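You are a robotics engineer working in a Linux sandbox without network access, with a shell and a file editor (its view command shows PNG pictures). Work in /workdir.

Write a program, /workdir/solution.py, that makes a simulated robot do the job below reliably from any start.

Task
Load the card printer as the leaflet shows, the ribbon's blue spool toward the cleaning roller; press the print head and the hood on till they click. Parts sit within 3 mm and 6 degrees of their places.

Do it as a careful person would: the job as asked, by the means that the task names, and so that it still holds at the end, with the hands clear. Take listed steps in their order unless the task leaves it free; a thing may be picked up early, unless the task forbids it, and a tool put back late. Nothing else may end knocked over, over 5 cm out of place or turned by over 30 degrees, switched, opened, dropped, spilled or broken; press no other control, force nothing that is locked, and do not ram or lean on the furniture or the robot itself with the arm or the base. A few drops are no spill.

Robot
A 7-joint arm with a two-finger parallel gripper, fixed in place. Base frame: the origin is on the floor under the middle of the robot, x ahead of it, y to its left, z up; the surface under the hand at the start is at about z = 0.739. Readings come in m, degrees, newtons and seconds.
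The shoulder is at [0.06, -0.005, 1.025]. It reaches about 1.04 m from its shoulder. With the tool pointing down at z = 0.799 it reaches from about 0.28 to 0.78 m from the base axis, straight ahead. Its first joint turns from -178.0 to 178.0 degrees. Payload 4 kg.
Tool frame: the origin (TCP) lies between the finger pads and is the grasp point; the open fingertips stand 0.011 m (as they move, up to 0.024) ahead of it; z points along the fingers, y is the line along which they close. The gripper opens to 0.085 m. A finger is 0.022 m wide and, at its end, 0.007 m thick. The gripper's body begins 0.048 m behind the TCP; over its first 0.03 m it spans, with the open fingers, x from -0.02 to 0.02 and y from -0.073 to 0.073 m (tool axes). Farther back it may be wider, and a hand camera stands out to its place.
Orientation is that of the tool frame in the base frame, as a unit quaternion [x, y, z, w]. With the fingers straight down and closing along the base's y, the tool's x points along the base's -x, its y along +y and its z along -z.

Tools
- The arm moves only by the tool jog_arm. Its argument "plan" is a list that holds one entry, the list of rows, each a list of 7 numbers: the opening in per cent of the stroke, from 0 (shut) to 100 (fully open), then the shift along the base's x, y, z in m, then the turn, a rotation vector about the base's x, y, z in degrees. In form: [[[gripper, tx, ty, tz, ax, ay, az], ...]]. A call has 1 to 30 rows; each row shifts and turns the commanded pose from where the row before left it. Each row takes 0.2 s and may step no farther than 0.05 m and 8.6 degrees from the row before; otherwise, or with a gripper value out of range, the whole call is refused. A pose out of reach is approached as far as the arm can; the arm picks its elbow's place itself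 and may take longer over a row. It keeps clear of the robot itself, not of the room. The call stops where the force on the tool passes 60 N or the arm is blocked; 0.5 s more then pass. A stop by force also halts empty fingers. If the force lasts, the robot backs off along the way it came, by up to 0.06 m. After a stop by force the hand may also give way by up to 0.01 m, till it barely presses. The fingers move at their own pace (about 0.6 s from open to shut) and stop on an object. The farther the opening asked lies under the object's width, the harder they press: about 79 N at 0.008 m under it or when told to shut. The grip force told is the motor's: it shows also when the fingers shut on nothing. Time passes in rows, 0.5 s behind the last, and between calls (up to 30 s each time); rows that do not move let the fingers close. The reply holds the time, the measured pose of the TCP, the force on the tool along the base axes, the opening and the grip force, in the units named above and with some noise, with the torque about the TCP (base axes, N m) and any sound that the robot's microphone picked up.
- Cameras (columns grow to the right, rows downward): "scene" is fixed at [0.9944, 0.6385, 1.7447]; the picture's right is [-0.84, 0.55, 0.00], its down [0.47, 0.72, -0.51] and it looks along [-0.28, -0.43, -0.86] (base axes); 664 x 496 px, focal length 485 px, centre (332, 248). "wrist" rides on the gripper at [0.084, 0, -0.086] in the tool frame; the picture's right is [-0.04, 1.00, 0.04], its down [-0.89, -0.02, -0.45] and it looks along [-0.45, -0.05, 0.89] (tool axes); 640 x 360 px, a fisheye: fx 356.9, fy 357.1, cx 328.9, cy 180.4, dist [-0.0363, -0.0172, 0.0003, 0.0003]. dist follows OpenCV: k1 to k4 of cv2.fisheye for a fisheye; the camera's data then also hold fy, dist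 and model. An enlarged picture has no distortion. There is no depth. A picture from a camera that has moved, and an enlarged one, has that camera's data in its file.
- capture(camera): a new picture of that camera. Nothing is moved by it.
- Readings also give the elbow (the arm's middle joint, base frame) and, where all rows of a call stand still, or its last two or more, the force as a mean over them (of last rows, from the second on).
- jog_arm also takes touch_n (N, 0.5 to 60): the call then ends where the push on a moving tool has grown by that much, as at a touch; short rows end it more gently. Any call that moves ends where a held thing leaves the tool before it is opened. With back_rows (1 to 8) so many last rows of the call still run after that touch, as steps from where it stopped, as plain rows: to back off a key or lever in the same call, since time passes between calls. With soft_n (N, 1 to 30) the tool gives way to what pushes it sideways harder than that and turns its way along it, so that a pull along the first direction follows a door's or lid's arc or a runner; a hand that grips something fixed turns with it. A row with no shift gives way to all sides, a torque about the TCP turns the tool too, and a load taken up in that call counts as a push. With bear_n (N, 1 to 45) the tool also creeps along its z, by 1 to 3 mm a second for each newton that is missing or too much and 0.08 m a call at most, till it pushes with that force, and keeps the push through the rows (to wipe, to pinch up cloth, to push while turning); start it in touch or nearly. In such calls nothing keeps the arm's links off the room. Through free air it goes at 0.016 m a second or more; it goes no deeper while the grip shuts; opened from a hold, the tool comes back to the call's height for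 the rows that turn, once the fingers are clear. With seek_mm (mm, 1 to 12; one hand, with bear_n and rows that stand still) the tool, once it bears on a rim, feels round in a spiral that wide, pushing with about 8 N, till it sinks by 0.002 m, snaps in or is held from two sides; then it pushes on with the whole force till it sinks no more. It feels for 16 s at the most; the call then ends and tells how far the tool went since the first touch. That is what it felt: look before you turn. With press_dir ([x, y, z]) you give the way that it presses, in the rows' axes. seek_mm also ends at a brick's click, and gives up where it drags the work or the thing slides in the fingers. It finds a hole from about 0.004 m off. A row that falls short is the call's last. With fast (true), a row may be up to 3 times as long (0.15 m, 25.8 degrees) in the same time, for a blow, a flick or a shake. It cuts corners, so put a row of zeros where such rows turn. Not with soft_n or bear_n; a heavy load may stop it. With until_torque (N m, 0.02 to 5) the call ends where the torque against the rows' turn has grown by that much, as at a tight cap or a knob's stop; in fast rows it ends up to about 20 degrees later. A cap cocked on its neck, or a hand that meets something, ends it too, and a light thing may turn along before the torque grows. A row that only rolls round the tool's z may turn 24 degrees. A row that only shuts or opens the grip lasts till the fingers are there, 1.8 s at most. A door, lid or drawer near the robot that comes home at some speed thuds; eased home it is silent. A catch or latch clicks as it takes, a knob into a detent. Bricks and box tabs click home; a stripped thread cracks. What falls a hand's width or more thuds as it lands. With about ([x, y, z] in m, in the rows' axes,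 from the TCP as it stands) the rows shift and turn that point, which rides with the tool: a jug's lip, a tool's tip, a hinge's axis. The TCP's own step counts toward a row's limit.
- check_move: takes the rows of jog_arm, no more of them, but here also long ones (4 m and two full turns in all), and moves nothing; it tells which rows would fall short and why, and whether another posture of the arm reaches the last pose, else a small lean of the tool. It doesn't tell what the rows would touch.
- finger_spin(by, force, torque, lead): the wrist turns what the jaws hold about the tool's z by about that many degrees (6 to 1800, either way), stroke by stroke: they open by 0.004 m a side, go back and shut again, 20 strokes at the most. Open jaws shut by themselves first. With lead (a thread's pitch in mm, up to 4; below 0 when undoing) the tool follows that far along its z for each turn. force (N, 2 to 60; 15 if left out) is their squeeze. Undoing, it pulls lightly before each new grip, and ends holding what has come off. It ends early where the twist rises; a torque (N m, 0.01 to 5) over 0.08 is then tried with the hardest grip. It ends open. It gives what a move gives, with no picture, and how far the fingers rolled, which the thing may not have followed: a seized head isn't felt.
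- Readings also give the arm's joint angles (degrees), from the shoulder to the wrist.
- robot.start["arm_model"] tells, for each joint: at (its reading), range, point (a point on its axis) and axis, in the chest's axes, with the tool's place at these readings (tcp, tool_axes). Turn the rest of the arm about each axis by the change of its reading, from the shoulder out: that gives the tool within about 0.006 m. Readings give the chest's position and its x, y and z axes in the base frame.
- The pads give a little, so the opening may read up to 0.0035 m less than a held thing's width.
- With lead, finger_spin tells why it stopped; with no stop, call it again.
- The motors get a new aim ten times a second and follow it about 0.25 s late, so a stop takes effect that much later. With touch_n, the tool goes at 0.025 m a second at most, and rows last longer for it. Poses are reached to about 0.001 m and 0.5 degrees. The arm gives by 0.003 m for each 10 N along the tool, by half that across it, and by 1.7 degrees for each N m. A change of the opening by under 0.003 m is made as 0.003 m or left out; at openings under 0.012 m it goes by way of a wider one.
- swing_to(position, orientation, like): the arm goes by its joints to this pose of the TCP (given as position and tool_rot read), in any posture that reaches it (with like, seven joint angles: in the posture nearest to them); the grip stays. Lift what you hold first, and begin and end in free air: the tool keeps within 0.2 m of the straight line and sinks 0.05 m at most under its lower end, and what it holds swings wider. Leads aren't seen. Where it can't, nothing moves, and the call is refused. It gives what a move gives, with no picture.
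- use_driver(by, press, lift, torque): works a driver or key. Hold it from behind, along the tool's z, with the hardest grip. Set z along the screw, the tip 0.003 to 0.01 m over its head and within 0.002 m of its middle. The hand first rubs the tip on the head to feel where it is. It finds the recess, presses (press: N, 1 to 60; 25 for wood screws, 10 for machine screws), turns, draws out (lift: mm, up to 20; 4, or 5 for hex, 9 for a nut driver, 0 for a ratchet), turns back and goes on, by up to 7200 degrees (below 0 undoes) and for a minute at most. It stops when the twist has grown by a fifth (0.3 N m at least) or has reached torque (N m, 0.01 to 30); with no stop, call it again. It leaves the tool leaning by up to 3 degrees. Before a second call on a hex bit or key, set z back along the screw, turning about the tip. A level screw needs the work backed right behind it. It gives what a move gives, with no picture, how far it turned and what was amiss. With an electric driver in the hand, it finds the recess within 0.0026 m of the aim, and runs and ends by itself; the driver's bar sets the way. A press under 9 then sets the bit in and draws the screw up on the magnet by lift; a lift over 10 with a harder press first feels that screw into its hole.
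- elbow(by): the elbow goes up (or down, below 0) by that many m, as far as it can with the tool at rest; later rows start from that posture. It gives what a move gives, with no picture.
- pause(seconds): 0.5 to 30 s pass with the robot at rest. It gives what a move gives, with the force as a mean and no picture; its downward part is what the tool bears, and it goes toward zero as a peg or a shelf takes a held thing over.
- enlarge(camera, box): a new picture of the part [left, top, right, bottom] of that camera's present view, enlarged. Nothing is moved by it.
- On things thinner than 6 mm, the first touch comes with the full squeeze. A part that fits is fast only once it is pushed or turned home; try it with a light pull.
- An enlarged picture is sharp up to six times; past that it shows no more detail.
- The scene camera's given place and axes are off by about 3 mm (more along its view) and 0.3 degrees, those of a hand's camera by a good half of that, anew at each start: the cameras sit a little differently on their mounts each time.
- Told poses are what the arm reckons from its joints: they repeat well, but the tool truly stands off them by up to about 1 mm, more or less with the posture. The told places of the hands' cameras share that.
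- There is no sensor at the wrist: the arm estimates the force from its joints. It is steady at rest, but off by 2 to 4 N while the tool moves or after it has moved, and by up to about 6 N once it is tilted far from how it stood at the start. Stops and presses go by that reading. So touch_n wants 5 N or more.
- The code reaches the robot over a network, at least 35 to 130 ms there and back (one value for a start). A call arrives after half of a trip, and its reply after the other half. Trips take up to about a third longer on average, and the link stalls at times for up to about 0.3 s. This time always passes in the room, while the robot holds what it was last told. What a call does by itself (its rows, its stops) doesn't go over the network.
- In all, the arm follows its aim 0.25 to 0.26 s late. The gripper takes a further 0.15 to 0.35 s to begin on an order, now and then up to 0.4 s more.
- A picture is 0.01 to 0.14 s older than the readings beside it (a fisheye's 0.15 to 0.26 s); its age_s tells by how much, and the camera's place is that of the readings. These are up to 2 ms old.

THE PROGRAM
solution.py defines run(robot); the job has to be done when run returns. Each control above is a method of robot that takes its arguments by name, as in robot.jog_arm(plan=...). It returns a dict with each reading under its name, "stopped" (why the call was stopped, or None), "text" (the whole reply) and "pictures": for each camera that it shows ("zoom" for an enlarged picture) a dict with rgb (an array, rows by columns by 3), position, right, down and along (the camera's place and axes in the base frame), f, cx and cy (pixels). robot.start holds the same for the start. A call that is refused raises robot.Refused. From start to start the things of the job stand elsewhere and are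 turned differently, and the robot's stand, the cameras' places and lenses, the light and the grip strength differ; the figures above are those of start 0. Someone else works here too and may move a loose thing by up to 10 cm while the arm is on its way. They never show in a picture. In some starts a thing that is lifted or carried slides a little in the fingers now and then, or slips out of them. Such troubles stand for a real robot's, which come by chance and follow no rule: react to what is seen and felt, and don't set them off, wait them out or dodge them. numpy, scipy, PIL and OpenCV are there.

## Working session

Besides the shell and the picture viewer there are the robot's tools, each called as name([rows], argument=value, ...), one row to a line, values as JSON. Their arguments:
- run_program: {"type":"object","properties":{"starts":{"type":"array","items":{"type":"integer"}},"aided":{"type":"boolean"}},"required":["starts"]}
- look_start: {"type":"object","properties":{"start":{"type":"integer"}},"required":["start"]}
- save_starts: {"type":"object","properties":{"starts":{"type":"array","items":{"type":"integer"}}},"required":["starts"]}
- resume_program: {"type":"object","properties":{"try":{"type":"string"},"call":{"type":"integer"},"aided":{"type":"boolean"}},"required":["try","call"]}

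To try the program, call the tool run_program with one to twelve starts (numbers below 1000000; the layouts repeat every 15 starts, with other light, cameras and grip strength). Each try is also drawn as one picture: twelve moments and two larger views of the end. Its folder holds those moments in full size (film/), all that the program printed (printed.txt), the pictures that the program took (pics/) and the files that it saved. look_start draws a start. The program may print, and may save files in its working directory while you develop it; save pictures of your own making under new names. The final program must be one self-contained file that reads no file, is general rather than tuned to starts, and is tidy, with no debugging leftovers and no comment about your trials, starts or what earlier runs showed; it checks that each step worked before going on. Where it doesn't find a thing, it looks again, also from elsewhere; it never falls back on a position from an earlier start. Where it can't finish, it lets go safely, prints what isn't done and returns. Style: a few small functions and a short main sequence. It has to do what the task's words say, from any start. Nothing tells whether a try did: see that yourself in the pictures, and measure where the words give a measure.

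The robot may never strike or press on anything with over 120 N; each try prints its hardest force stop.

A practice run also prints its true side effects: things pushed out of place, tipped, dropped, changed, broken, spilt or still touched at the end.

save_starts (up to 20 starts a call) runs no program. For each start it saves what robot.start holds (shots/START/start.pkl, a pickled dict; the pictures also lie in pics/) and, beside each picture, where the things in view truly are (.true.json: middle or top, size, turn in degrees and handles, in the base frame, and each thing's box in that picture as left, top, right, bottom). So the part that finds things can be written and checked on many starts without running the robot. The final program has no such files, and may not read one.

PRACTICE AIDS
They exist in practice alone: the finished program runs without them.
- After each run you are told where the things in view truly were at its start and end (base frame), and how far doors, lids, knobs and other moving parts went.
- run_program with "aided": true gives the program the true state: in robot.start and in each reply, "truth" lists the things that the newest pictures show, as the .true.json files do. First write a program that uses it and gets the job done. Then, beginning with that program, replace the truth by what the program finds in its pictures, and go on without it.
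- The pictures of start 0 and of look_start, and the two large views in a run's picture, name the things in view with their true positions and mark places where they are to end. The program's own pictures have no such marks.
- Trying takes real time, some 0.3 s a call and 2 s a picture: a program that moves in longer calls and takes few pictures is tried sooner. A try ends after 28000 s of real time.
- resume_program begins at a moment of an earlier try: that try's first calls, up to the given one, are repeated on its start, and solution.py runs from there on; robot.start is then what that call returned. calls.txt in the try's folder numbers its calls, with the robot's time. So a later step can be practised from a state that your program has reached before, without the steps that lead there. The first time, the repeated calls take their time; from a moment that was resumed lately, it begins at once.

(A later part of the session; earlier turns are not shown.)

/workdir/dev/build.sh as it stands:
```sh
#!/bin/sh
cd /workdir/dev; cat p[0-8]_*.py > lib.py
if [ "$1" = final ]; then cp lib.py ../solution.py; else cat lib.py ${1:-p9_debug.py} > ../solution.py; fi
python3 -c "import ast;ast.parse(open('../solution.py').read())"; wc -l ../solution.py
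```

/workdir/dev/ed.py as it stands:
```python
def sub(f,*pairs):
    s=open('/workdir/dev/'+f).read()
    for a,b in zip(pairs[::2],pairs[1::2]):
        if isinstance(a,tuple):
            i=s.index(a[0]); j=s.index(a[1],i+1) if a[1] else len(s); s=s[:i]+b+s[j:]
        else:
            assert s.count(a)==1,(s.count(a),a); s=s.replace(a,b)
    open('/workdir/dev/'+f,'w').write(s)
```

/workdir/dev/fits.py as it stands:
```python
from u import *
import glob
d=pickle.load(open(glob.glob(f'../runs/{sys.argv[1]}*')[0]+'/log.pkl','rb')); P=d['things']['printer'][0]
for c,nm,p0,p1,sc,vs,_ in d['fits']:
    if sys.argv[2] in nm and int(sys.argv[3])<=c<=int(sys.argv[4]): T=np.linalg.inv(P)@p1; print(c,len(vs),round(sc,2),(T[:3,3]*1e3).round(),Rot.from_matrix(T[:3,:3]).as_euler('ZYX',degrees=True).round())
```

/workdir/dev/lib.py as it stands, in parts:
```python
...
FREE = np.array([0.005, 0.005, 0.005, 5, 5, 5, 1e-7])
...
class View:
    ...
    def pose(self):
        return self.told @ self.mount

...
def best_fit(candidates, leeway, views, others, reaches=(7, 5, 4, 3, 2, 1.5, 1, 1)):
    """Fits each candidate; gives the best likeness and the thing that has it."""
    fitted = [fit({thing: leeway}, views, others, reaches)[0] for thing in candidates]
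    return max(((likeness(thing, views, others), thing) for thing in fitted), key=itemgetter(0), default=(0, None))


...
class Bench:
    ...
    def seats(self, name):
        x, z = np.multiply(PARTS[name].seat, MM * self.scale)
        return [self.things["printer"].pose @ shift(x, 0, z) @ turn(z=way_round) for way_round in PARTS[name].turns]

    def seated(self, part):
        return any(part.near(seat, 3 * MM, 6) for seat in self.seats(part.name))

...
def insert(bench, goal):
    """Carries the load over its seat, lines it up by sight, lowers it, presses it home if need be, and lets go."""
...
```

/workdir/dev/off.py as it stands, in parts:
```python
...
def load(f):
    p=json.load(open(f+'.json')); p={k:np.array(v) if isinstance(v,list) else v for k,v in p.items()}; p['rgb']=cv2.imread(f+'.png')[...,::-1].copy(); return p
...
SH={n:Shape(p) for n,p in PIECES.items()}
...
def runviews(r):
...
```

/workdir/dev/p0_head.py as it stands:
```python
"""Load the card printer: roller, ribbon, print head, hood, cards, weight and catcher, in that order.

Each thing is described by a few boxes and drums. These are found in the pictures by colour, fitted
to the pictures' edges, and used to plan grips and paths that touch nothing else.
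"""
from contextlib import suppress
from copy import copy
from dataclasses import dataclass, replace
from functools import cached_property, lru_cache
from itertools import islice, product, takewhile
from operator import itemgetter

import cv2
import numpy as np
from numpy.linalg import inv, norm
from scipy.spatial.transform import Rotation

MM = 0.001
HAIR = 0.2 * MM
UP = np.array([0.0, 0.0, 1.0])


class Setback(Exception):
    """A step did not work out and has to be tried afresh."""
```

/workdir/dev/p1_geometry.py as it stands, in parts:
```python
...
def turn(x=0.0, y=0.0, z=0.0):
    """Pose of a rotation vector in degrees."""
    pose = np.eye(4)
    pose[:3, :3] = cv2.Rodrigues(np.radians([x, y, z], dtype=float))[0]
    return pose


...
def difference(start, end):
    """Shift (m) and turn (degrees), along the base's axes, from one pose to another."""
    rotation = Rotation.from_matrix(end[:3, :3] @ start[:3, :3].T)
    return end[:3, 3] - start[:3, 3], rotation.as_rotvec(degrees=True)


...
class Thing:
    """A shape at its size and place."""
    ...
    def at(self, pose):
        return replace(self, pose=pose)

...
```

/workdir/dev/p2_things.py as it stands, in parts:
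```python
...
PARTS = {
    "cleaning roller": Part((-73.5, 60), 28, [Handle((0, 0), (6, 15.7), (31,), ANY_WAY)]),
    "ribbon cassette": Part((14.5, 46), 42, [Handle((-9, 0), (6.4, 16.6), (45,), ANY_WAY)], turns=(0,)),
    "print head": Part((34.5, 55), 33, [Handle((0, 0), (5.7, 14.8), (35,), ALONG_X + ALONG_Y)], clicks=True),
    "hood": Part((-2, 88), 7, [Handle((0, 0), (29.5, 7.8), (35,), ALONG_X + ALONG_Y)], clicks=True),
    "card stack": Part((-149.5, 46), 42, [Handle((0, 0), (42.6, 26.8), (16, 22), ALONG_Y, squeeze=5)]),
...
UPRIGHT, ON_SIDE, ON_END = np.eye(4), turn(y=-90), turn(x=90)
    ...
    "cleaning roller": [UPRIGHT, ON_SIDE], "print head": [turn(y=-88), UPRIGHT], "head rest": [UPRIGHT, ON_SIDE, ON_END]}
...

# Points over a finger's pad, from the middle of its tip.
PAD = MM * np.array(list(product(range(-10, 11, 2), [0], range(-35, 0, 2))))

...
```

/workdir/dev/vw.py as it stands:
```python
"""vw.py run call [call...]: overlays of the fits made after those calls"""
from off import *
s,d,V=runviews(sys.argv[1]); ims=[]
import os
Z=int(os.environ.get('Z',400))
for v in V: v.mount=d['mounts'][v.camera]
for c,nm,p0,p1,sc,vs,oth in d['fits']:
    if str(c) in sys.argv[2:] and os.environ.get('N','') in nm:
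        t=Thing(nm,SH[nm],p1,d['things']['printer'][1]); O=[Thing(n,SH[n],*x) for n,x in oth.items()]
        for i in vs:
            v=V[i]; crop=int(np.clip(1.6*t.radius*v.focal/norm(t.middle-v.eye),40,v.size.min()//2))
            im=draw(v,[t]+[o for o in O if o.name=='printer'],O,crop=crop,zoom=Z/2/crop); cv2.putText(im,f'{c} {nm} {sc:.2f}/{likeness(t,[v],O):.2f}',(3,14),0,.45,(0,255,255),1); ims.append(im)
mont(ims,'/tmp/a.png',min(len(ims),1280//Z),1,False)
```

View /tmp/a.png

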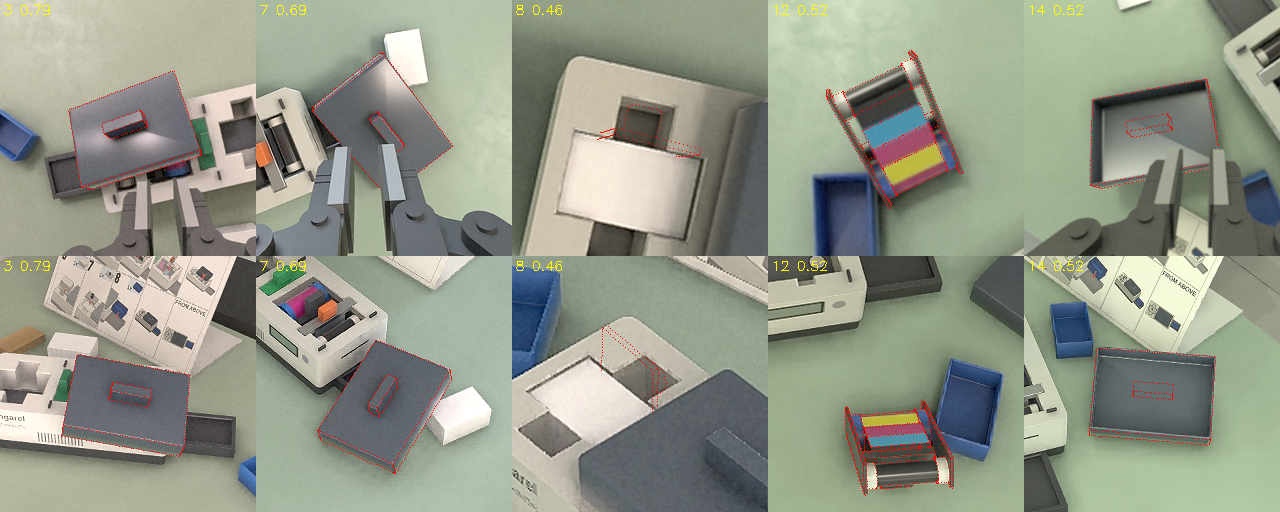

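```bash
cd /workdir/dev && export OMP_NUM_THREADS=1 && cat > /tmp/e.py <<'EOF'
import sys; sys.path.insert(0,'/workdir/dev')
from ed import sub
sub('p2_things.py',('TUMBLED =','\n# Points over'),'''TUMBLED = [UPRIGHT] + [turn(x=tilt) @ turn(z=side) for tilt in (20, 42, 66, 90, 135, 158, 180)
                       for side in range(0, 360, 45 if tilt < 60 else 90)]
''')
EOF
python3 /tmp/e.py; ./build.sh; (python3 fall.py 14 > /tmp/o1 &  python3 fall.py 12 > /tmp/o2; wait); cat /tmp/o1 /tmp/o2
```

```text
1463 ../solution.py
14 hood 0.51 > 0.58 [ 54. 226.  27.] [-115.    1.  157.] off 25 away 113 41s
12 ribbon cassette 0.33 > 0.52 [  91. -249.   36.] [ -95.  -38. -180.] off 1 away 143 126s
```

run_program(starts=[34,35,36,37,38,39])

```text
start 34: the program ran to its end; ended at 550 s after 310 calls; force stops 0; side effects: none; picture: runs/025_start34/film.png
truly, at the start (base frame, m): cleaning roller middle [0.646, -0.183, 0.759], turned 130.0 degrees; ribbon cassette middle [0.567, 0.397, 0.767], turned -109.0 degrees; blank card stack middle [0.48, -0.114, 0.753], turned -102.0 degrees; card weight middle [0.705, 0.356, 0.748], turned -45.0 degrees; card catcher middle [0.766, -0.201, 0.752], turned 13.0 degrees; print head middle [0.593, -0.372, 0.743], turned -13.0 degrees; printer hood middle [0.394, 0.3, 0.763], turned -74.0 degrees; card printer leaflet middle [0.314, -0.037, 0.871], turned 88.0 degrees; print head rest middle [0.489, -0.305, 0.743], turned 133.0 degrees; card printer middle [0.62, 0.084, 0.781], turned 88.0 degrees
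truly, at the end (base frame, m): card weight middle [0.615, -0.062, 0.831], turned -92.0 degrees; card catcher middle [0.627, 0.236, 0.768], turned 88.0 degrees; printer hood middle [0.62, 0.083, 0.85], turned -92.0 degrees; card printer middle [0.62, 0.085, 0.781], turned 88.0 degrees
ribbon cassette: it did not come up with the hand
The printer is loaded.

start 35: the program ran to its end; ended at 670 s after 354 calls; force stops 0; side effects: none; picture: runs/025_start35/film.png
truly, at the start (base frame, m): cleaning roller middle [0.763, -0.07, 0.759], turned 40.0 degrees; ribbon cassette middle [0.422, 0.406, 0.767], turned -94.0 degrees; blank card stack middle [0.601, -0.111, 0.754], turned 138.0 degrees; card weight middle [0.472, 0.199, 0.749], turned 99.0 degrees; card catcher middle [0.555, 0.444, 0.753], turned -176.0 degrees; print head middle [0.463, -0.028, 0.744], turned 29.0 degrees; printer hood middle [0.466, 0.611, 0.763], turned -23.0 degrees; card printer leaflet middle [0.307, 0.05, 0.877], turned 88.0 degrees; card printer middle [0.669, 0.149, 0.781], turned 58.0 degrees
truly, at the end (base frame, m): blank card stack middle [0.595, 0.028, 0.798], turned -122.0 degrees; card weight middle [0.595, 0.028, 0.829], turned 58.0 degrees; card catcher middle [0.746, 0.273, 0.768], turned -122.0 degrees; printer hood middle [0.668, 0.148, 0.847], turned -122.0 degrees; card printer middle [0.669, 0.149, 0.781], turned 58.0 degrees
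ribbon cassette: it did not come up with the hand
The printer is loaded.

start 36: the program ran to its end; ended at 593 s after 331 calls; force stops 0; side effects: none; picture: runs/025_start36/film.png
truly, at the start (base frame, m): cleaning roller middle [0.616, 0.243, 0.774], turned -76.0 degrees; ribbon cassette middle [0.82, -0.364, 0.782], turned -134.0 degrees; blank card stack middle [0.783, 0.13, 0.768], turned -51.0 degrees; card weight middle [0.779, -0.099, 0.763], turned -1.0 degrees; card catcher middle [0.641, -0.368, 0.767], turned 8.0 degrees; print head middle [0.492, 0.166, 0.758], turned -33.0 degrees; printer hood middle [0.467, -0.454, 0.778], turned -169.0 degrees; card printer middle [0.61, -0.09, 0.797], turned -70.0 degrees
truly, at the end (base frame, m): blank card stack middle [0.559, 0.055, 0.815], turned -70.0 degrees; card weight middle [0.559, 0.054, 0.849], turned -70.0 degrees; card catcher middle [0.663, -0.238, 0.783], turned -71.0 degrees; printer hood middle [0.609, -0.088, 0.869], turned -70.0 degrees; card printer middle [0.61, -0.09, 0.797], turned -70.0 degrees
ribbon cassette: it no longer lies where it was seen
The printer is loaded.

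start 37: the program ran to its end; ended at 1018 s after 485 calls; force stops 0; side effects: none; picture: runs/025_start37/film.png
truly, at the start (base frame, m): cleaning roller middle [0.534, -0.291, 0.758], turned 7.0 degrees; ribbon cassette middle [0.717, 0.551, 0.766], turned -142.0 degrees; blank card stack middle [0.478, -0.023, 0.752], turned 117.0 degrees; card weight middle [0.719, -0.099, 0.747], turned -13.0 degrees; card catcher middle [0.54, 0.451, 0.751], turned 72.0 degrees; print head middle [0.467, -0.281, 0.742], turned -160.0 degrees; printer hood middle [0.363, 0.461, 0.762], turned -41.0 degrees; card printer leaflet middle [0.297, -0.004, 0.86], turned 87.0 degrees; card printer middle [0.592, 0.171, 0.781], turned 121.0 degrees
truly, at the end (base frame, m): blank card stack middle [0.533, -0.293, 0.752], turned 30.0 degrees; card weight middle [0.533, -0.293, 0.786], turned -150.0 degrees; card catcher middle [0.54, 0.451, 0.751], turned 72.0 degrees; printer hood middle [0.593, 0.17, 0.851], turned -59.0 degrees; print head rest middle [0.514, -0.136, 0.742], turned 86.0 degrees
card weight: it does not sit in its place
card stack: it no longer lies where it was seen
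card stack: it is not to be seen
card stack: it no longer lies where it was seen
card stack: it is not to be seen
card stack: it is not to be seen
card stack: it no longer lies where it was seen
card stack: it does not sit in the fingers as it should
Not done: card stack, card weight, card catcher

start 38: the program ran to its end; ended at 1143 s after 484 calls; force stops 0; side effects: none; picture: runs/025_start38/film.png
truly, at the start (base frame, m): cleaning roller middle [0.622, 0.288, 0.768], turned 75.0 degrees; ribbon cassette middle [0.768, -0.356, 0.776], turned 146.0 degrees; blank card stack middle [0.489, 0.174, 0.763], turned 104.0 degrees; card weight middle [0.762, 0.029, 0.758], turned 84.0 degrees; card catcher middle [0.492, -0.273, 0.762], turned -11.0 degrees; print head middle [0.741, 0.231, 0.753], turned -156.0 degrees; printer hood middle [0.53, -0.453, 0.772], turned -99.0 degrees; print head rest middle [0.707, 0.34, 0.753], turned -101.0 degrees; card printer middle [0.622, -0.054, 0.789], turned -72.0 degrees
truly, at the end (base frame, m): blank card stack middle [0.582, 0.08, 0.805], turned 108.0 degrees; card weight middle [0.582, 0.078, 0.836], turned 108.0 degrees; card catcher middle [0.496, -0.326, 0.762], turned -10.0 degrees; printer hood middle [0.623, -0.051, 0.854], turned -72.0 degrees; card printer middle [0.624, -0.053, 0.789], turned -72.0 degrees
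card catcher: it no longer lies where it was seen
card stack: it no longer lies where it was seen
card stack: it no longer lies where it was seen
card stack: it no longer lies where it was seen
card stack: the fingers met something on the way to it
card stack: it no longer lies where it was seen
card stack: it no longer lies where it was seen
card stack: it no longer lies where it was seen
Not done: card stack, card weight, card catcher

start 39: the program ran to its end; ended at 1420 s after 592 calls; force stops 0; side effects: none; picture: runs/025_start39/film.png
truly, at the start (base frame, m): cleaning roller middle [0.663, 0.292, 0.768], turned 86.0 degrees; ribbon cassette middle [0.89, -0.319, 0.776], turned 112.0 degrees; blank card stack middle [0.476, -0.302, 0.763], turned -28.0 degrees; card weight middle [0.574, 0.355, 0.758], turned -156.0 degrees; card catcher middle [0.657, 0.112, 0.762], turned -156.0 degrees; print head middle [0.442, 0.052, 0.753], turned 177.0 degrees; printer hood middle [0.454, -0.568, 0.772], turned 46.0 degrees; card printer middle [0.64, -0.175, 0.79], turned -93.0 degrees
truly, at the end (base frame, m): blank card stack middle [0.648, -0.032, 0.806], turned 87.0 degrees; card weight middle [0.721, 0.104, 0.76], turned -95.0 degrees; card catcher middle [0.629, 0.117, 0.762], turned -164.0 degrees; printer hood middle [0.64, -0.173, 0.856], turned 87.0 degrees; card printer middle [0.64, -0.175, 0.79], turned -93.0 degrees; card printer leaflet middle [0.882, 0.041, 0.879], turned -92.0 degrees
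ribbon cassette: the arm was stopped on its way: the held thing left the tool; the commanded pose is now the measured one
print head: the arm was stopped on its way: the held thing left the tool; the commanded pose is now the measured one
card weight: the arm was stopped on its way: the held thing left the tool; the commanded pose is now the measured one
card weight: it no longer lies where it was seen
card weight: it no longer lies where it was seen
card weight: it no longer lies where it was seen
card weight: it no longer lies where it was seen
card weight: it no longer lies where it was seen
card weight: it no longer lies where it was seen
card weight: it no longer lies where it was seen
Not done: card weight, card catcher
```

```bash
cd /workdir/dev && export OMP_NUM_THREADS=1 && for s in 37 38 39; do echo == $s; python3 tr.py 025_start$s | grep -v "fit \(printer\|leaflet\|head rest\)" | cut -c1-170 | tail -n +12 | head -42; done
```

```text
== 37
   268 PLAN card stack w54 c10 tilt 6>5 goal [0.67 0.04 0.78]
   fit card stack [82] 0.12 [-2.9 1.9 0.4] [0.6 3.0 1.0]
   fit card stack [83, 84] 0.10 [-1.1 1.4 -3.7] [0.2 0.6 0.3]
   fit card stack [87, 88, 89, 90] 0.09 [0.5 0.9 -0.0] [-0.0 -0.0 -3.0]
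   fit card stack [91, 92] 0.13 [-1.0 -0.4 -4.1] [-1.7 2.0 -0.6]
   fit card stack [91, 92, 93, 94] 0.35 [0.1 -0.2 0.7] [-1.0 -0.6 0.2]
   fit card stack [95, 96, 97, 98] 0.11 [-1.3 -0.7 0.0] [-0.0 0.0 1.8]
   330 PLAN card stack w54 c13 tilt 6>5 goal [0.67 0.04 0.78]
   fit card stack [101] 0.05 [-2.1 4.6 -1.2] [0.2 -1.6 -2.0]
   fit card stack [102, 103] 0.16 [0.6 -0.8 -3.0] [-0.1 -0.6 0.7]
   fit card stack [106, 107, 108, 109] 0.11 [-0.1 2.8 -0.0] [-0.0 0.0 0.2]
   fit card stack [110, 111] 0.17 [-0.2 -1.7 -2.5] [-2.2 1.0 0.3]
   fit card stack [114, 115, 116, 117] 0.13 [0.2 0.1 -0.0] [0.0 0.0 0.4]
   fit card stack [118, 119] 0.25 [1.4 -5.1 -4.0] [-2.7 -0.7 -1.9]
   fit card stack [118, 119, 120, 121] 0.43 [-0.0 0.0 0.3] [-0.3 -0.6 -0.2]
   fit card stack [122, 123, 124, 125] 0.16 [-0.1 0.0 -0.0] [0.0 0.0 0.1]
   423 PLAN card stack w54 c8 tilt 12>0 goal [0.67 0.04 0.78]
   fit card stack [128] 0.40 [-1.8 2.2 -6.2] [5.6 4.2 -1.6]
   fit card stack [129] 0.13 [1.3 -0.9 6.4] [-12.1 -1.2 2.7]
   fit card stack [130, 131] 0.37 [5.0 -9.8 -7.3] [4.3 1.7 -0.4]
   fit card stack [134, 135, 136, 137] 0.10 [-0.2 0.9 -0.0] [0.0 -0.0 -2.1]
   458 PLAN card stack w54 c27 tilt 25>25 goal [ 0.52 -0.3 0.73]
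   fit card stack [140] 0.37 [-0.2 0.3 -0.1] [-0.3 0.1 0.7]
   fit card stack [141] 0.36 [-0.1 -0.3 0.1] [0.1 -0.1 0.0]
   fit card stack [142, 143] 0.10 [0.7 -1.1 -1.2] [-1.0 -0.3 -0.1]
   fit card stack [144, 145] 0.12 [0.6 -0.9 -1.5] [-0.1 -0.8 0.2]
480 glide<rise [0.0 0.0 -80.2] g49 [536.7 -290.9 783.5] F[-0.1 -1.6 -1.4] gap54.4/29 stopped in row 4: the force on the tool changed by as much a
== 38
   fit card catcher [83] 0.02 [3.9 1.4 -0.0] [0.0 -0.0 2.4]
   fit card catcher [84, 85] 0.03 [-2.9 2.0 0.0] [0.0 -0.0 0.8]
   288 PLAN card stack w50 c9 tilt 1>0 goal [0.58 0.08 0.79]
   307 PLAN card stack w50 c9 tilt 6>0 goal [0.58 0.08 0.79]
   fit card stack [97] 0.43 [-3.8 5.1 -0.6] [-1.3 5.5 -0.4]
   fit card stack [98, 99] 0.44 [1.7 -2.6 8.2] [2.9 -1.4 -0.3]
   333 PLAN card stack w50 c167 tilt 38>40 goal [0.55 0.34 0.78]
   fit card stack [104] 0.15 [2.1 -3.8 -3.2] [0.2 9.6 0.7]
   fit card weight [105, 106] 0.14 [0.5 -0.5 -4.0] [-3.4 -0.1 -0.3]
   fit card weight [105, 106] 0.29 [5.8 0.5 -0.0] [0.0 -0.0 -9.7]
   fit card stack [105, 106, 107, 108] 0.33 [-1.9 1.6 -4.1] [2.9 2.5 -1.1]
   fit card stack [109, 110, 111, 112] 0.17 [0.4 0.2 0.0] [-0.0 0.0 -0.2]
   366 PLAN card stack w50 c167 tilt 38>40 goal [0.55 0.34 0.78]
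372 glide<pick [11.3 -35.4 -49.7] g72 [577.5 96.6 845.5] F[1.5 2.4 1.1] gap72.1/0 stopped in row 7: the force on the tool changed by as much a
   fit card stack [120, 121, 122, 123] 0.19 [1.5 -0.1 0.0] [-0.0 0.0 -0.5]
   401 PLAN card stack w50 c178 tilt 69>65 goal [0.41 0.43 0.77]
   fit card stack [126] 0.02 [-0.4 0.5 1.7] [1.0 0.8 2.4]
   fit card weight [127, 128] 0.39 [1.5 -0.8 5.6] [-4.9 -1.8 -0.6]
   fit card weight [127, 128] 0.28 [6.4 -0.0 -0.0] [0.0 -0.0 -10.2]
   fit card stack [131, 132, 133, 134] 0.35 [-0.1 -0.0 -0.0] [0.0 0.0 0.1]
   436 PLAN card stack w50 c167 tilt 39>40 goal [0.41 0.43 0.78]
   fit card stack [143, 144, 145, 146] 0.12 [-0.0 0.0 0.0] [-0.0 -0.0 -0.1]
   472 PLAN card stack w50 c167 tilt 29>60 goal [0.41 0.31 0.78]
   fit card stack [150] 0.33 [1.7 -4.9 -4.8] [0.9 -1.0 -1.6]
== 39
234 glide<lower [-0.1 0.2 -41.2] g16 [638.4 -209.5 861.7] F[-1.0 0.7 2.8] gap28.5/44 stopped in row 14: the force on the tool changed by as much 
243 glide<press [-1.1 0.3 -3.0] g16 [637.8 -209.0 854.0] F[-2.4 1.0 26.7] gap28.5/44  heard: snap
   251 PLAN hood w15 c10 tilt 5>5 goal [ 0.64 -0.17 0.83]
277 glide<press [-0.5 0.3 -3.0] g3 [639.5 -170.9 887.6] F[-2.0 1.2 17.5] gap15.2/44  heard: snap
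   285 PLAN card stack w51 c9 tilt 0>0 goal [ 0.65 -0.03 0.79]
   318 PLAN card weight w21 c22 tilt 0>0 goal [ 0.65 -0.03 0.82]
332 swing<travel<insert  [655.5 51.1 880.2] F[-0.5 -0.7 1.9] gap8.4/0 the held thing left the tool; the commanded pose is now the 
   fit card catcher [97, 98] 0.11 [-2.9 -0.2 0.0] [-0.0 -0.0 -6.4]
   fit card weight [97, 98] 0.03 [0.6 -0.6 -0.7] [-0.2 0.6 -2.4]
   fit card weight [97, 98] 0.08 [0.2 -0.3 -0.0] [0.0 0.0 0.0]
   fit card weight [97, 98, 99, 100] 0.34 [-0.2 0.2 -0.0] [0.1 1.1 0.5]
   fit card weight [101, 102, 103, 104] 0.09 [-0.3 -0.0 0.0] [0.0 -0.0 0.2]
   361 PLAN card weight w21 c26 tilt 33>60 goal [0.56 0.21 0.76]
   fit card weight [107] 0.49 [-0.1 -0.1 -0.0] [-0.0 0.0 0.5]
   fit card weight [108] 0.11 [1.2 -0.4 -0.0] [0.0 -0.0 -0.9]
   fit card weight [109, 110] 0.42 [0.2 0.2 -0.0] [-0.0 0.0 -0.3]
   fit card weight [109, 110] 0.09 [0.0 -0.0 -0.0] [-0.0 0.0 0.0]
   fit card weight [109, 110, 111, 112] 0.47 [-0.0 0.0 0.0] [-0.0 0.0 0.0]
   fit card weight [113, 114, 115, 116] 0.08 [-0.1 0.4 -0.0] [0.0 0.0 -1.6]
   397 PLAN card weight w21 c41 tilt 42>50 goal [0.55 0.22 0.76]
   fit card weight [119] 0.16 [-0.0 0.4 0.0] [0.0 -0.0 -0.2]
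   fit card weight [120, 121] 0.44 [-0.5 -0.0 -0.0] [0.0 -0.0 -0.1]
   fit card weight [120, 121] 0.09 [-0.0 -0.0 -0.0] [0.0 -0.0 0.0]
   fit card weight [124, 125, 126, 127] 0.09 [0.2 -1.4 -0.0] [-0.0 -0.0 -2.0]
   434 PLAN card weight w21 c28 tilt 37>55 goal [0.56 0.21 0.76]
   fit card weight [130] 0.41 [-0.2 -0.2 -0.0] [-0.0 0.0 0.2]
   fit card weight [131] 0.02 [-3.7 -3.7 -0.0] [-0.0 -0.0 0.3]
   fit card weight [132, 133] 0.45 [0.1 0.1 -0.0] [-0.0 0.0 0.0]
   fit card weight [132, 133] 0.07 [0.3 0.1 -0.0] [0.0 -0.0 0.0]
   fit card weight [136, 137, 138, 139] 0.11 [0.6 0.4 -0.0] [-0.0 0.0 -2.1]
   472 PLAN card weight w21 c41 tilt 42>50 goal [0.52 0.29 0.76]
   fit card weight [142] 0.16 [-0.0 0.3 0.0] [-0.0 -0.0 -0.2]
   fit card weight [143, 144] 0.43 [-0.2 0.0 -0.0] [0.0 -0.0 -0.1]
   fit card weight [143, 144] 0.10 [0.0 0.2 0.0] [0.0 0.0 0.1]
   fit card weight [143, 144, 145, 146] 0.43 [-0.0 0.0 -0.1] [-0.1 0.1 0.0]
   fit card weight [147, 148, 149, 150] 0.10 [2.3 1.0 -0.0] [0.0 -0.0 -3.1]
   505 PLAN card weight w21 c26 tilt 32>60 goal [0.52 0.29 0.76]
   fit card weight [153] 0.46 [0.2 -0.4 -0.0] [-0.0 -0.0 -0.3]
   fit card weight [154] 0.13 [-0.7 0.1 -0.0] [-0.0 0.0 0.1]
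   fit card weight [155, 156] 0.09 [-0.1 0.0 0.0] [-0.0 -0.0 -0.1]
   fit card weight [155, 156, 157, 158] 0.47 [0.1 0.1 0.2] [-0.0 -0.1 0.1]
   fit card weight [159, 160, 161, 162] 0.16 [1.7 -3.0 -0.0] [-0.0 0.0 3.3]
```

```bash
cd /workdir/dev && export OMP_NUM_THREADS=1 && python3 tr.py 025_start37 244 268 | grep -v "swing\|settle"; python3 fits.py 025_start37 card 240 270;  python3 fits.py 025_start38 card 255 310
```

```text
   fit card weight [71, 72] 0.70 [0.4 0.1 -0.8] [-0.4 1.8 -0.1]
   244 SIGHT in hand [ 0.53 -0.08 0.79] [-0.01 -2.37 0.21] printer [-0.03 -0.04] 0.01
245 glide<line_up [-1.6 -0.7 -0.5] g10 [668.0 42.4 857.7] F[1.6 -1.3 -1.7] gap21.8/48 
246 glide<lower [0.1 0.0 -12.0] g10 [668.2 42.0 850.1] F[0.3 -2.1 6.0] gap21.8/47 
247 ease<lower [0.0 -0.6 4.7] g10 [668.1 42.1 850.3] F[1.2 -1.6 1.2] gap21.8/48 
248 ease<let_go [-0.1 0.1 0.2] g10 [668.0 42.1 850.5] F[1.1 -1.2 -0.9] gap21.8/48 
250 glide<let_go [-1.3 0.3 60.0] g30 [666.4 41.9 911.0] F[-0.2 -1.6 -0.4] gap30.0/0 
   fit card weight [73, 74] 0.75 [1.7 -1.1 2.4] [0.5 -1.4 -0.7]
254 ease<let_go [-0.4 -0.4 0.5] g30 [666.4 42.0 910.8] F[-0.2 -1.5 -0.4] gap30.0/0 
256 glide<let_go [-1.3 0.3 60.0] g38 [664.5 42.2 970.9] F[-0.5 -0.2 -1.1] gap38.1/0 
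   fit card weight [75, 76] 0.76 [0.1 -0.1 -0.4] [-1.6 -0.1 0.3]
   fit printer [77, 78] 0.68 [0.1 0.2 -0.0] [0.0 0.0 -0.1]
   fit card stack [77, 78] 0.37 [1.8 -2.8 5.5] [-6.0 -1.9 -0.3]
   fit card weight [79, 80] 0.74 [-0.7 0.4 4.9] [-0.3 1.9 -0.6]
   fit card stack [79, 80] 0.51 [3.9 -1.4 2.1] [2.0 -6.9 0.7]
   268 PLAN card stack w54 c10 tilt 6>5 goal [0.67 0.04 0.78]
240 2 0.66 [-149.   -1.  124.] [ 0. -1. -1.]
244 2 0.7 [-150.   -0.   93.] [-0. -0.  2.]
252 2 0.75 [-152.   -1.   88.] [-0.  0. -2.]
260 2 0.76 [-152.   -1.   87.] [-0.  2. -1.]
264 2 0.37 [-153.    0.   52.] [179.  -6.  -1.]
268 2 0.74 [-152.   -0.   92.] [-1.  1.  1.]
268 2 0.51 [-156.   -2.   54.] [179.  -8.   6.]
262 2 0.81 [-138.   -2.   79.] [-179.   -0.   -0.]
268 2 0.68 [ 170. -192.   -0.] [-119.   -0.   -0.]
272 1 0.02 [ 170. -187.   -0.] [-116.   -0.   -0.]
280 2 0.03 [ 167. -194.   -0.] [-118.   -0.   -0.]
280 2 0.68 [ 222. -204.   -0.] [-118.   -0.   -0.]
284 2 0.86 [-139.   -2.   79.] [-179.   -2.   -0.]
284 2 0.76 [-140.   -2.   48.] [1. 2. 1.]
288 2 0.74 [-139.   -2.   48.] [1. 1. 1.]
293 1 0.72 [-138.   -3.   47.] [ 1. -1. -0.]
295 1 0.62 [-137.   -5.   47.] [ 0. -1. -6.]
303 2 0.72 [-137.   -5.   47.] [ 1. -2. -5.]
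307 2 0.74 [-138.   -3.   82.] [-179.    2.    3.]
```

```bash
cd /workdir/dev && export OMP_NUM_THREADS=1 && N=weight python3 vw.py 025_start37 240 244 252 && cp /tmp/a.png /tmp/b.png;  N=card python3 vw.py 025_start38 284 307;  cp /tmp/a.png /tmp/c.png; N=weight python3 vw.py 025_start39 $(python3 fits.py 025_start39 weight 335 375 | awk '$3>.1{print $1}'); python3 fits.py 025_start39 weight 335 375; python3 -c "
import pickle,glob
for s in (37,38): print(pickle.load(open(f'../runs/025_start{s}/log.pkl','rb'))['things']['printer'][1])"
```

```text
340 2 0.03 [-235.    3.  102.] [24. -0. -1.]
340 2 0.08 [-282.   56.    0.] [-174.   -0.   -0.]
347 4 0.34 [-283.   74.   23.] [ 178.   -1. -128.]
357 4 0.09 [ 629. -231.   -0.] [-109.   -0.   -0.]
366 1 0.49 [-283.   74.   23.] [ 179.   -1. -128.]
368 1 0.11 [-283.   76.   23.] [ 178.   -1. -128.]
1.0042336070672566
0.9300980481603842
```

View /tmp/b.png

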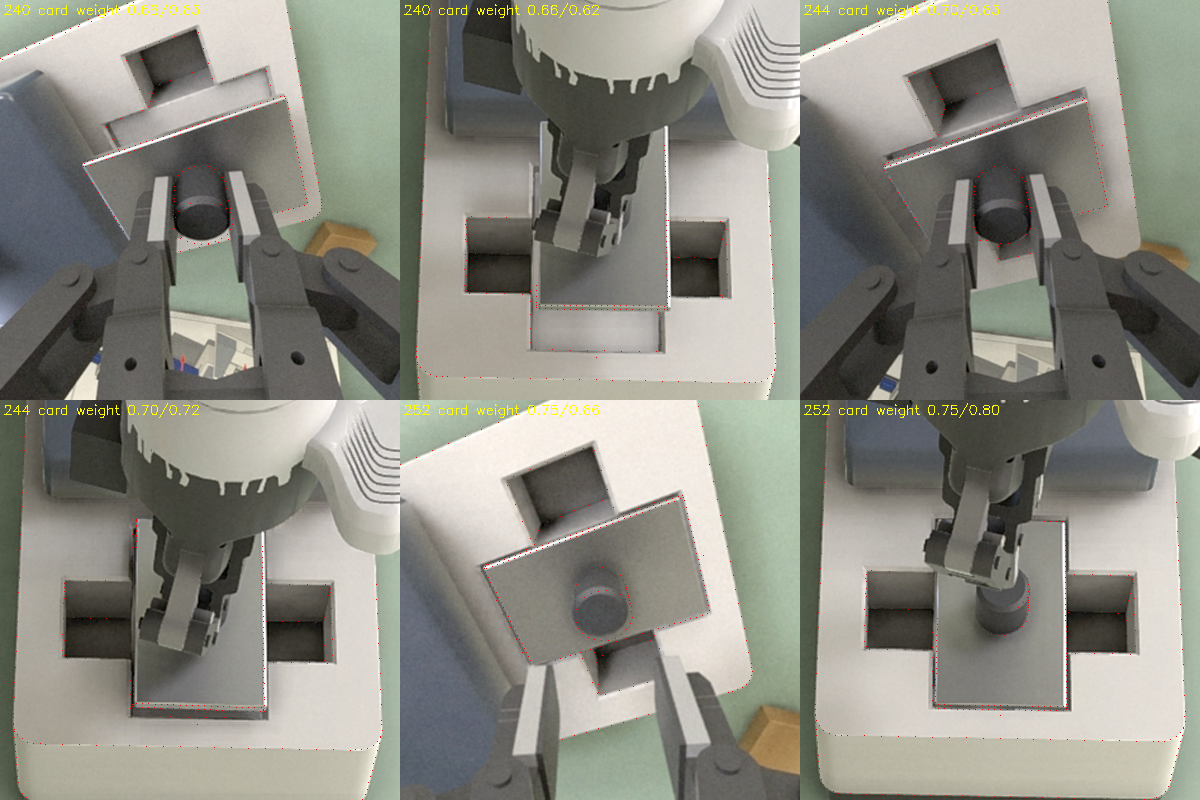

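View /tmp/c.png

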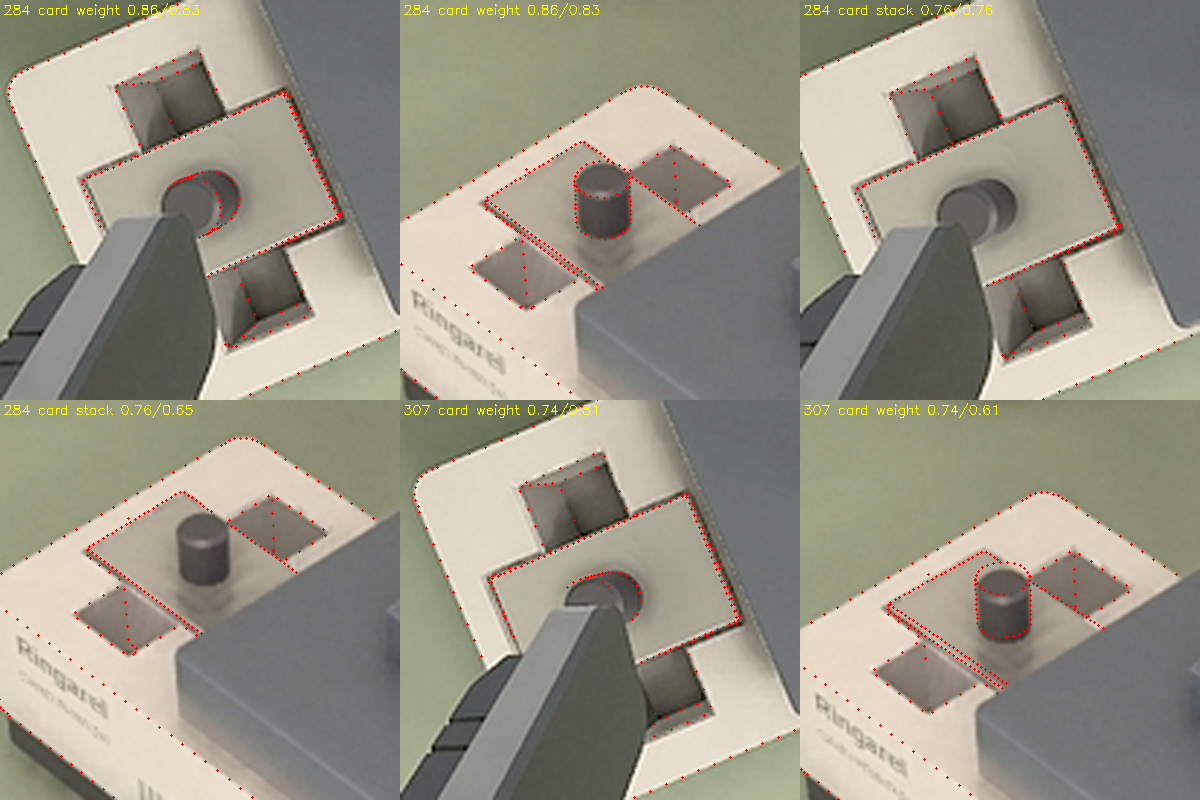

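View /tmp/a.png

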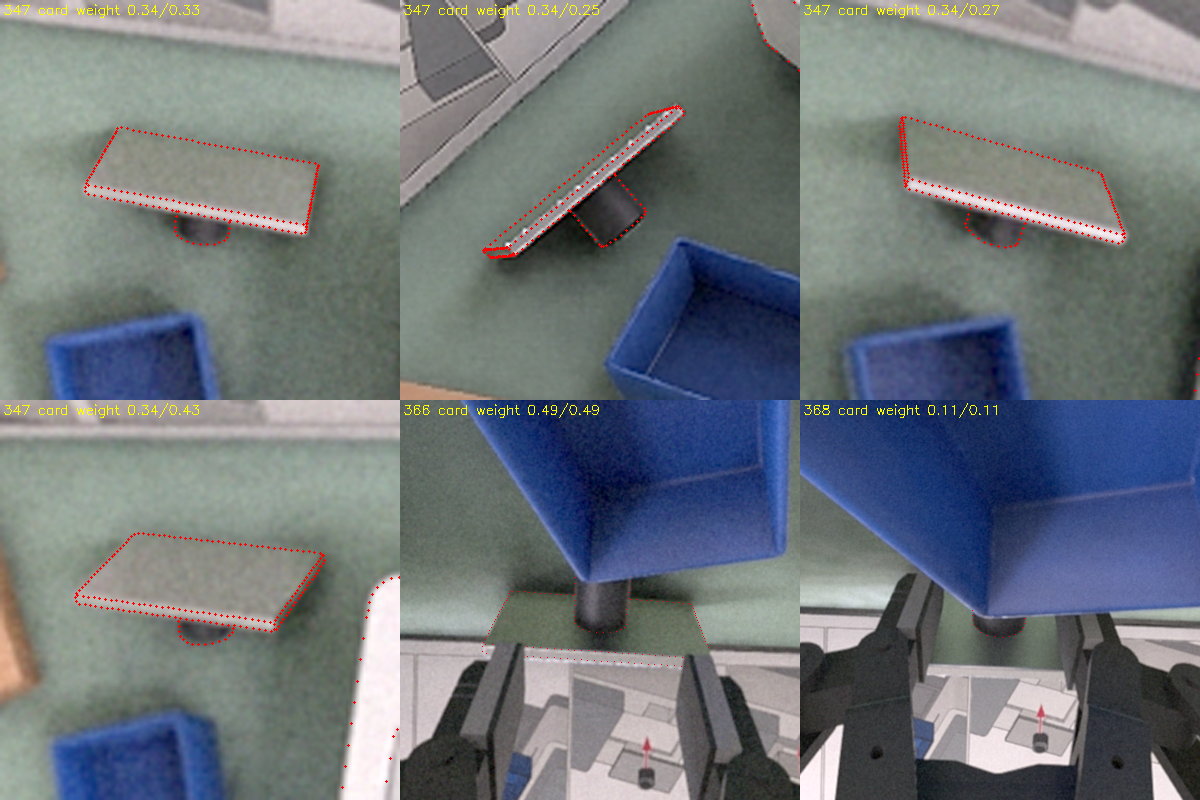

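```bash
cd /workdir/dev && export OMP_NUM_THREADS=1 && cat > seat.py <<'EOF'
from off import *
for r in sorted(sum((glob.glob(f'/workdir/runs/{g}') for g in sys.argv[1:]),[])):
    try: s,d,V=runviews(r)
    except Exception as e: continue
    for v in V: v.mount=d['mounts'][v.camera]
    k=d['things']['printer'][1]; o=[]
    for c,nm,p0,p1,sc,vs,oth in d['fits']:
        if nm not in PARTS or len(vs)!=2 or 'check_seat' not in d['calls'][c-1][3]: continue
        O={n:Thing(n,SH[n],*x) for n,x in oth.items()}; b=Bench.__new__(Bench); b.things=O; b.scale=k
        t=Thing(nm,SH[nm],p1,k); views=[V[i] for i in vs]
        seat=min(b.seats(nm),key=lambda S:norm(difference(S,p1)[1]))
        q,u=best_fit([t.at(seat)],FREE/10,views,list(O.values()),(1.5,1,1))
        e=lambda t:(b.things['printer'].pose[:3,:3].T@(t.middle-t.at(seat).middle))*1e3
        o.append(f"{nm[-6:]} {norm(e(t)[:2]):.1f},{e(t)[2]:.1f} {q/sc:.2f}" + ('' if b.seated(t) else f' NO({norm(e(u)):.1f})'))
        for v in views: v.__dict__.pop('paints',None)
    print(r[-11:],' | '.join(o),flush=True)
EOF
(python3 seat.py '019*' '020*' '021*' > /tmp/o1 & python3 seat.py '022*' '023*' '025*' >/tmp/o2; wait); cat /tmp/o1 /tmp/o2
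```

```text
019_start13 roller 0.4,-0.2 0.91 | ssette 0.2,-1.0 0.95 |  stack 1.2,-0.2 0.99 | weight 0.6,0.9 1.09 | atcher 0.9,1.1 0.97
019_start23 roller 0.9,-0.2 0.99 | ssette 0.3,0.0 1.00 |  stack 0.5,-0.4 1.01 | weight 0.8,0.8 1.00 | atcher 0.8,1.6 0.80
019_start31 roller 0.4,0.4 0.94 | ssette 0.6,0.2 1.01 |  stack 0.3,-0.6 1.01 | weight 1.9,2.1 0.93 | atcher 1.2,1.7 0.93
020_start17 roller 0.7,-0.1 0.93 | ssette 1.0,-0.8 0.94 |  stack 1.4,-0.5 0.89 | weight 1.0,1.7 0.99 | atcher 0.8,1.0 0.79
020_start18 roller 0.4,0.1 0.96 | ssette 0.6,-0.0 1.01 |  stack 0.3,-0.5 1.02 | weight 1.0,1.5 0.97 | atcher 1.0,1.5 0.95
020_start19 roller 0.9,1.0 1.11 | ssette 0.3,-0.3 0.99 |  stack 0.5,-0.4 0.98 | weight 0.0,0.3 1.01 | atcher 1.2,2.0 0.87
020_start22 roller 0.3,0.1 0.98 | ssette 1.1,-0.0 0.98 |  stack 0.2,-0.2 1.01 | weight 0.9,0.7 0.90 | atcher 1.3,1.9 0.94
021_start24 roller 1.0,-0.5 0.86 | ssette 0.3,-0.3 0.99 |  stack 0.5,-0.4 0.99
021_start25 roller 0.7,0.5 0.90 | ssette 0.2,-0.4 1.00 |  stack 1.9,0.3 0.95
021_start27 roller 0.4,0.1 0.96 | ssette 0.8,-1.0 1.00 |  stack 0.4,-0.1 1.00
021_start29 roller 1.0,-0.4 0.94
021_start30 roller 0.5,-0.1 0.97 | ssette 0.5,0.1 0.95
022_start24 roller 0.2,0.1 1.03 | ssette 0.2,-0.5 0.99
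022_start25 roller 0.7,0.4 0.88 | ssette 0.8,-0.4 0.99 |  stack 0.9,0.4 0.93 | weight 0.2,1.3 1.04 | atcher 0.5,1.6 0.99
022_start26 roller 0.4,0.1 0.96 | ssette 0.4,0.1 1.00 |  stack 1.2,-0.1 0.99 | weight 0.3,0.9 0.96
022_start30 roller 0.3,-0.1 1.01 | ssette 0.8,-0.2 0.95
023_start25 roller 0.8,0.4 0.91 | ssette 0.5,-0.5 1.00
023_start28 roller 0.6,-0.1 1.00 | ssette 0.9,-0.6 0.95
023_start30 roller 0.5,0.1 0.94 | ssette 0.6,-0.0 0.99 |  stack 0.3,-0.4 0.99
023_start32 roller 0.4,0.6 0.98 | ssette 0.8,-0.3 0.98 |  stack 0.9,-1.4 0.93 | weight 1.3,1.5 0.88 | atcher 0.7,1.2 0.86
023_start33 roller 0.1,0.2 0.99 | ssette 0.4,-0.1 1.00 |  stack 0.4,-0.6 1.00 | weight 0.4,0.4 1.01 | atcher 1.1,2.2 0.97
025_start34 roller 0.8,-0.4 0.93 | ssette 0.3,-0.4 1.00 |  stack 1.3,-0.1 0.96 | weight 0.8,0.9 0.98 | atcher 0.6,1.2 0.98
025_start35 roller 0.4,0.7 0.99 | ssette 0.5,-0.1 1.00 |  stack 1.1,0.1 0.99 | weight 0.9,0.4 1.03 | atcher 1.1,1.7 0.98
025_start36 roller 0.8,-0.3 0.93 | ssette 0.2,-0.6 1.00 |  stack 0.8,-0.3 1.00 | weight 1.0,0.6 1.01 | atcher 0.7,1.7 0.86
025_start37 roller 0.4,0.4 0.91 | ssette 0.7,-0.1 0.98 |  stack 0.4,0.3 0.96 | weight 2.0,3.2 0.97 NO(0.5)
025_start38 roller 1.4,-0.1 0.90 | ssette 1.1,0.0 1.00 |  stack 0.6,-0.1 0.96 | weight 0.8,0.4 1.00
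025_start39 roller 1.0,1.5 0.83 | ssette 1.0,0.2 1.00 |  stack 0.3,0.0 0.98
```

```bash
cd /workdir && ls start0 start0/pics; python3 -c "
import json
d=json.load(open('shots/34/pics/000_scene.true.json'))
print(json.dumps(d)[:3500])"
```

```text
start0:
pics

start0/pics:
000_scene.json
000_scene.png
000_wrist.json
000_wrist.png
{"time_s": 0.0, "things": [{"name": "cleaning roller", "centre": [0.646, -0.183, 0.759], "size": [0.024, 0.079, 0.05], "yaw": 130.0, "tilt": 0, "foot_top_z": [0.734, 0.784], "box": [262, 212, 283, 244]}, {"name": "ribbon cassette", "centre": [0.567, 0.397, 0.767], "size": [0.123, 0.087, 0.065], "yaw": -109.0, "tilt": 0, "foot_top_z": [0.734, 0.799], "box": [432, 358, 516, 440]}, {"name": "blank card stack", "centre": [0.48, -0.114, 0.753], "size": [0.085, 0.054, 0.038], "yaw": -102.0, "tilt": 0, "foot_top_z": [0.734, 0.772], "box": [337, 205, 371, 238]}, {"name": "card weight", "centre": [0.705, 0.356, 0.748], "size": [0.084, 0.053, 0.028], "yaw": -45.0, "tilt": 0, "foot_top_z": [0.734, 0.762], "box": [353, 399, 414, 441]}, {"name": "card catcher", "centre": [0.766, -0.201, 0.752], "size": [0.091, 0.059, 0.036], "yaw": 13.0, "tilt": 0, "foot_top_z": [0.734, 0.77], "box": [196, 219, 247, 259]}, {"name": "print head", "centre": [0.593, -0.372, 0.743], "size": [0.018, 0.109, 0.055], "yaw": -13.0, "tilt": 88, "foot_top_z": [0.733, 0.753], "box": [251, 175, 276, 202]}, {"name": "printer hood", "centre": [0.394, 0.3, 0.763], "size": [0.18, 0.131, 0.057], "yaw": -74.0, "tilt": 0, "foot_top_z": [0.734, 0.791], "box": [449, 277, 575, 373]}, {"name": "card printer leaflet", "centre": [0.314, -0.037, 0.871], "size": [0.433, 0.199, 0.274], "yaw": 88.0, "tilt": 0, "foot_top_z": [0.734, 1.008], "box": [351, 78, 545, 293]}, {"name": "print head rest", "centre":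 [0.489, -0.305, 0.743], "size": [0.05, 0.089, 0.018], "yaw": 133.0, "tilt": 0, "foot_top_z": [0.734, 0.752], "box": [297, 177, 327, 203]}, {"name": "card printer", "centre": [0.62, 0.084, 0.781], "size": [0.409, 0.149, 0.094], "yaw": 88.0, "tilt": 0, "foot_top_z": [0.734, 0.828], "box": [269, 204, 421, 378]}]}
```

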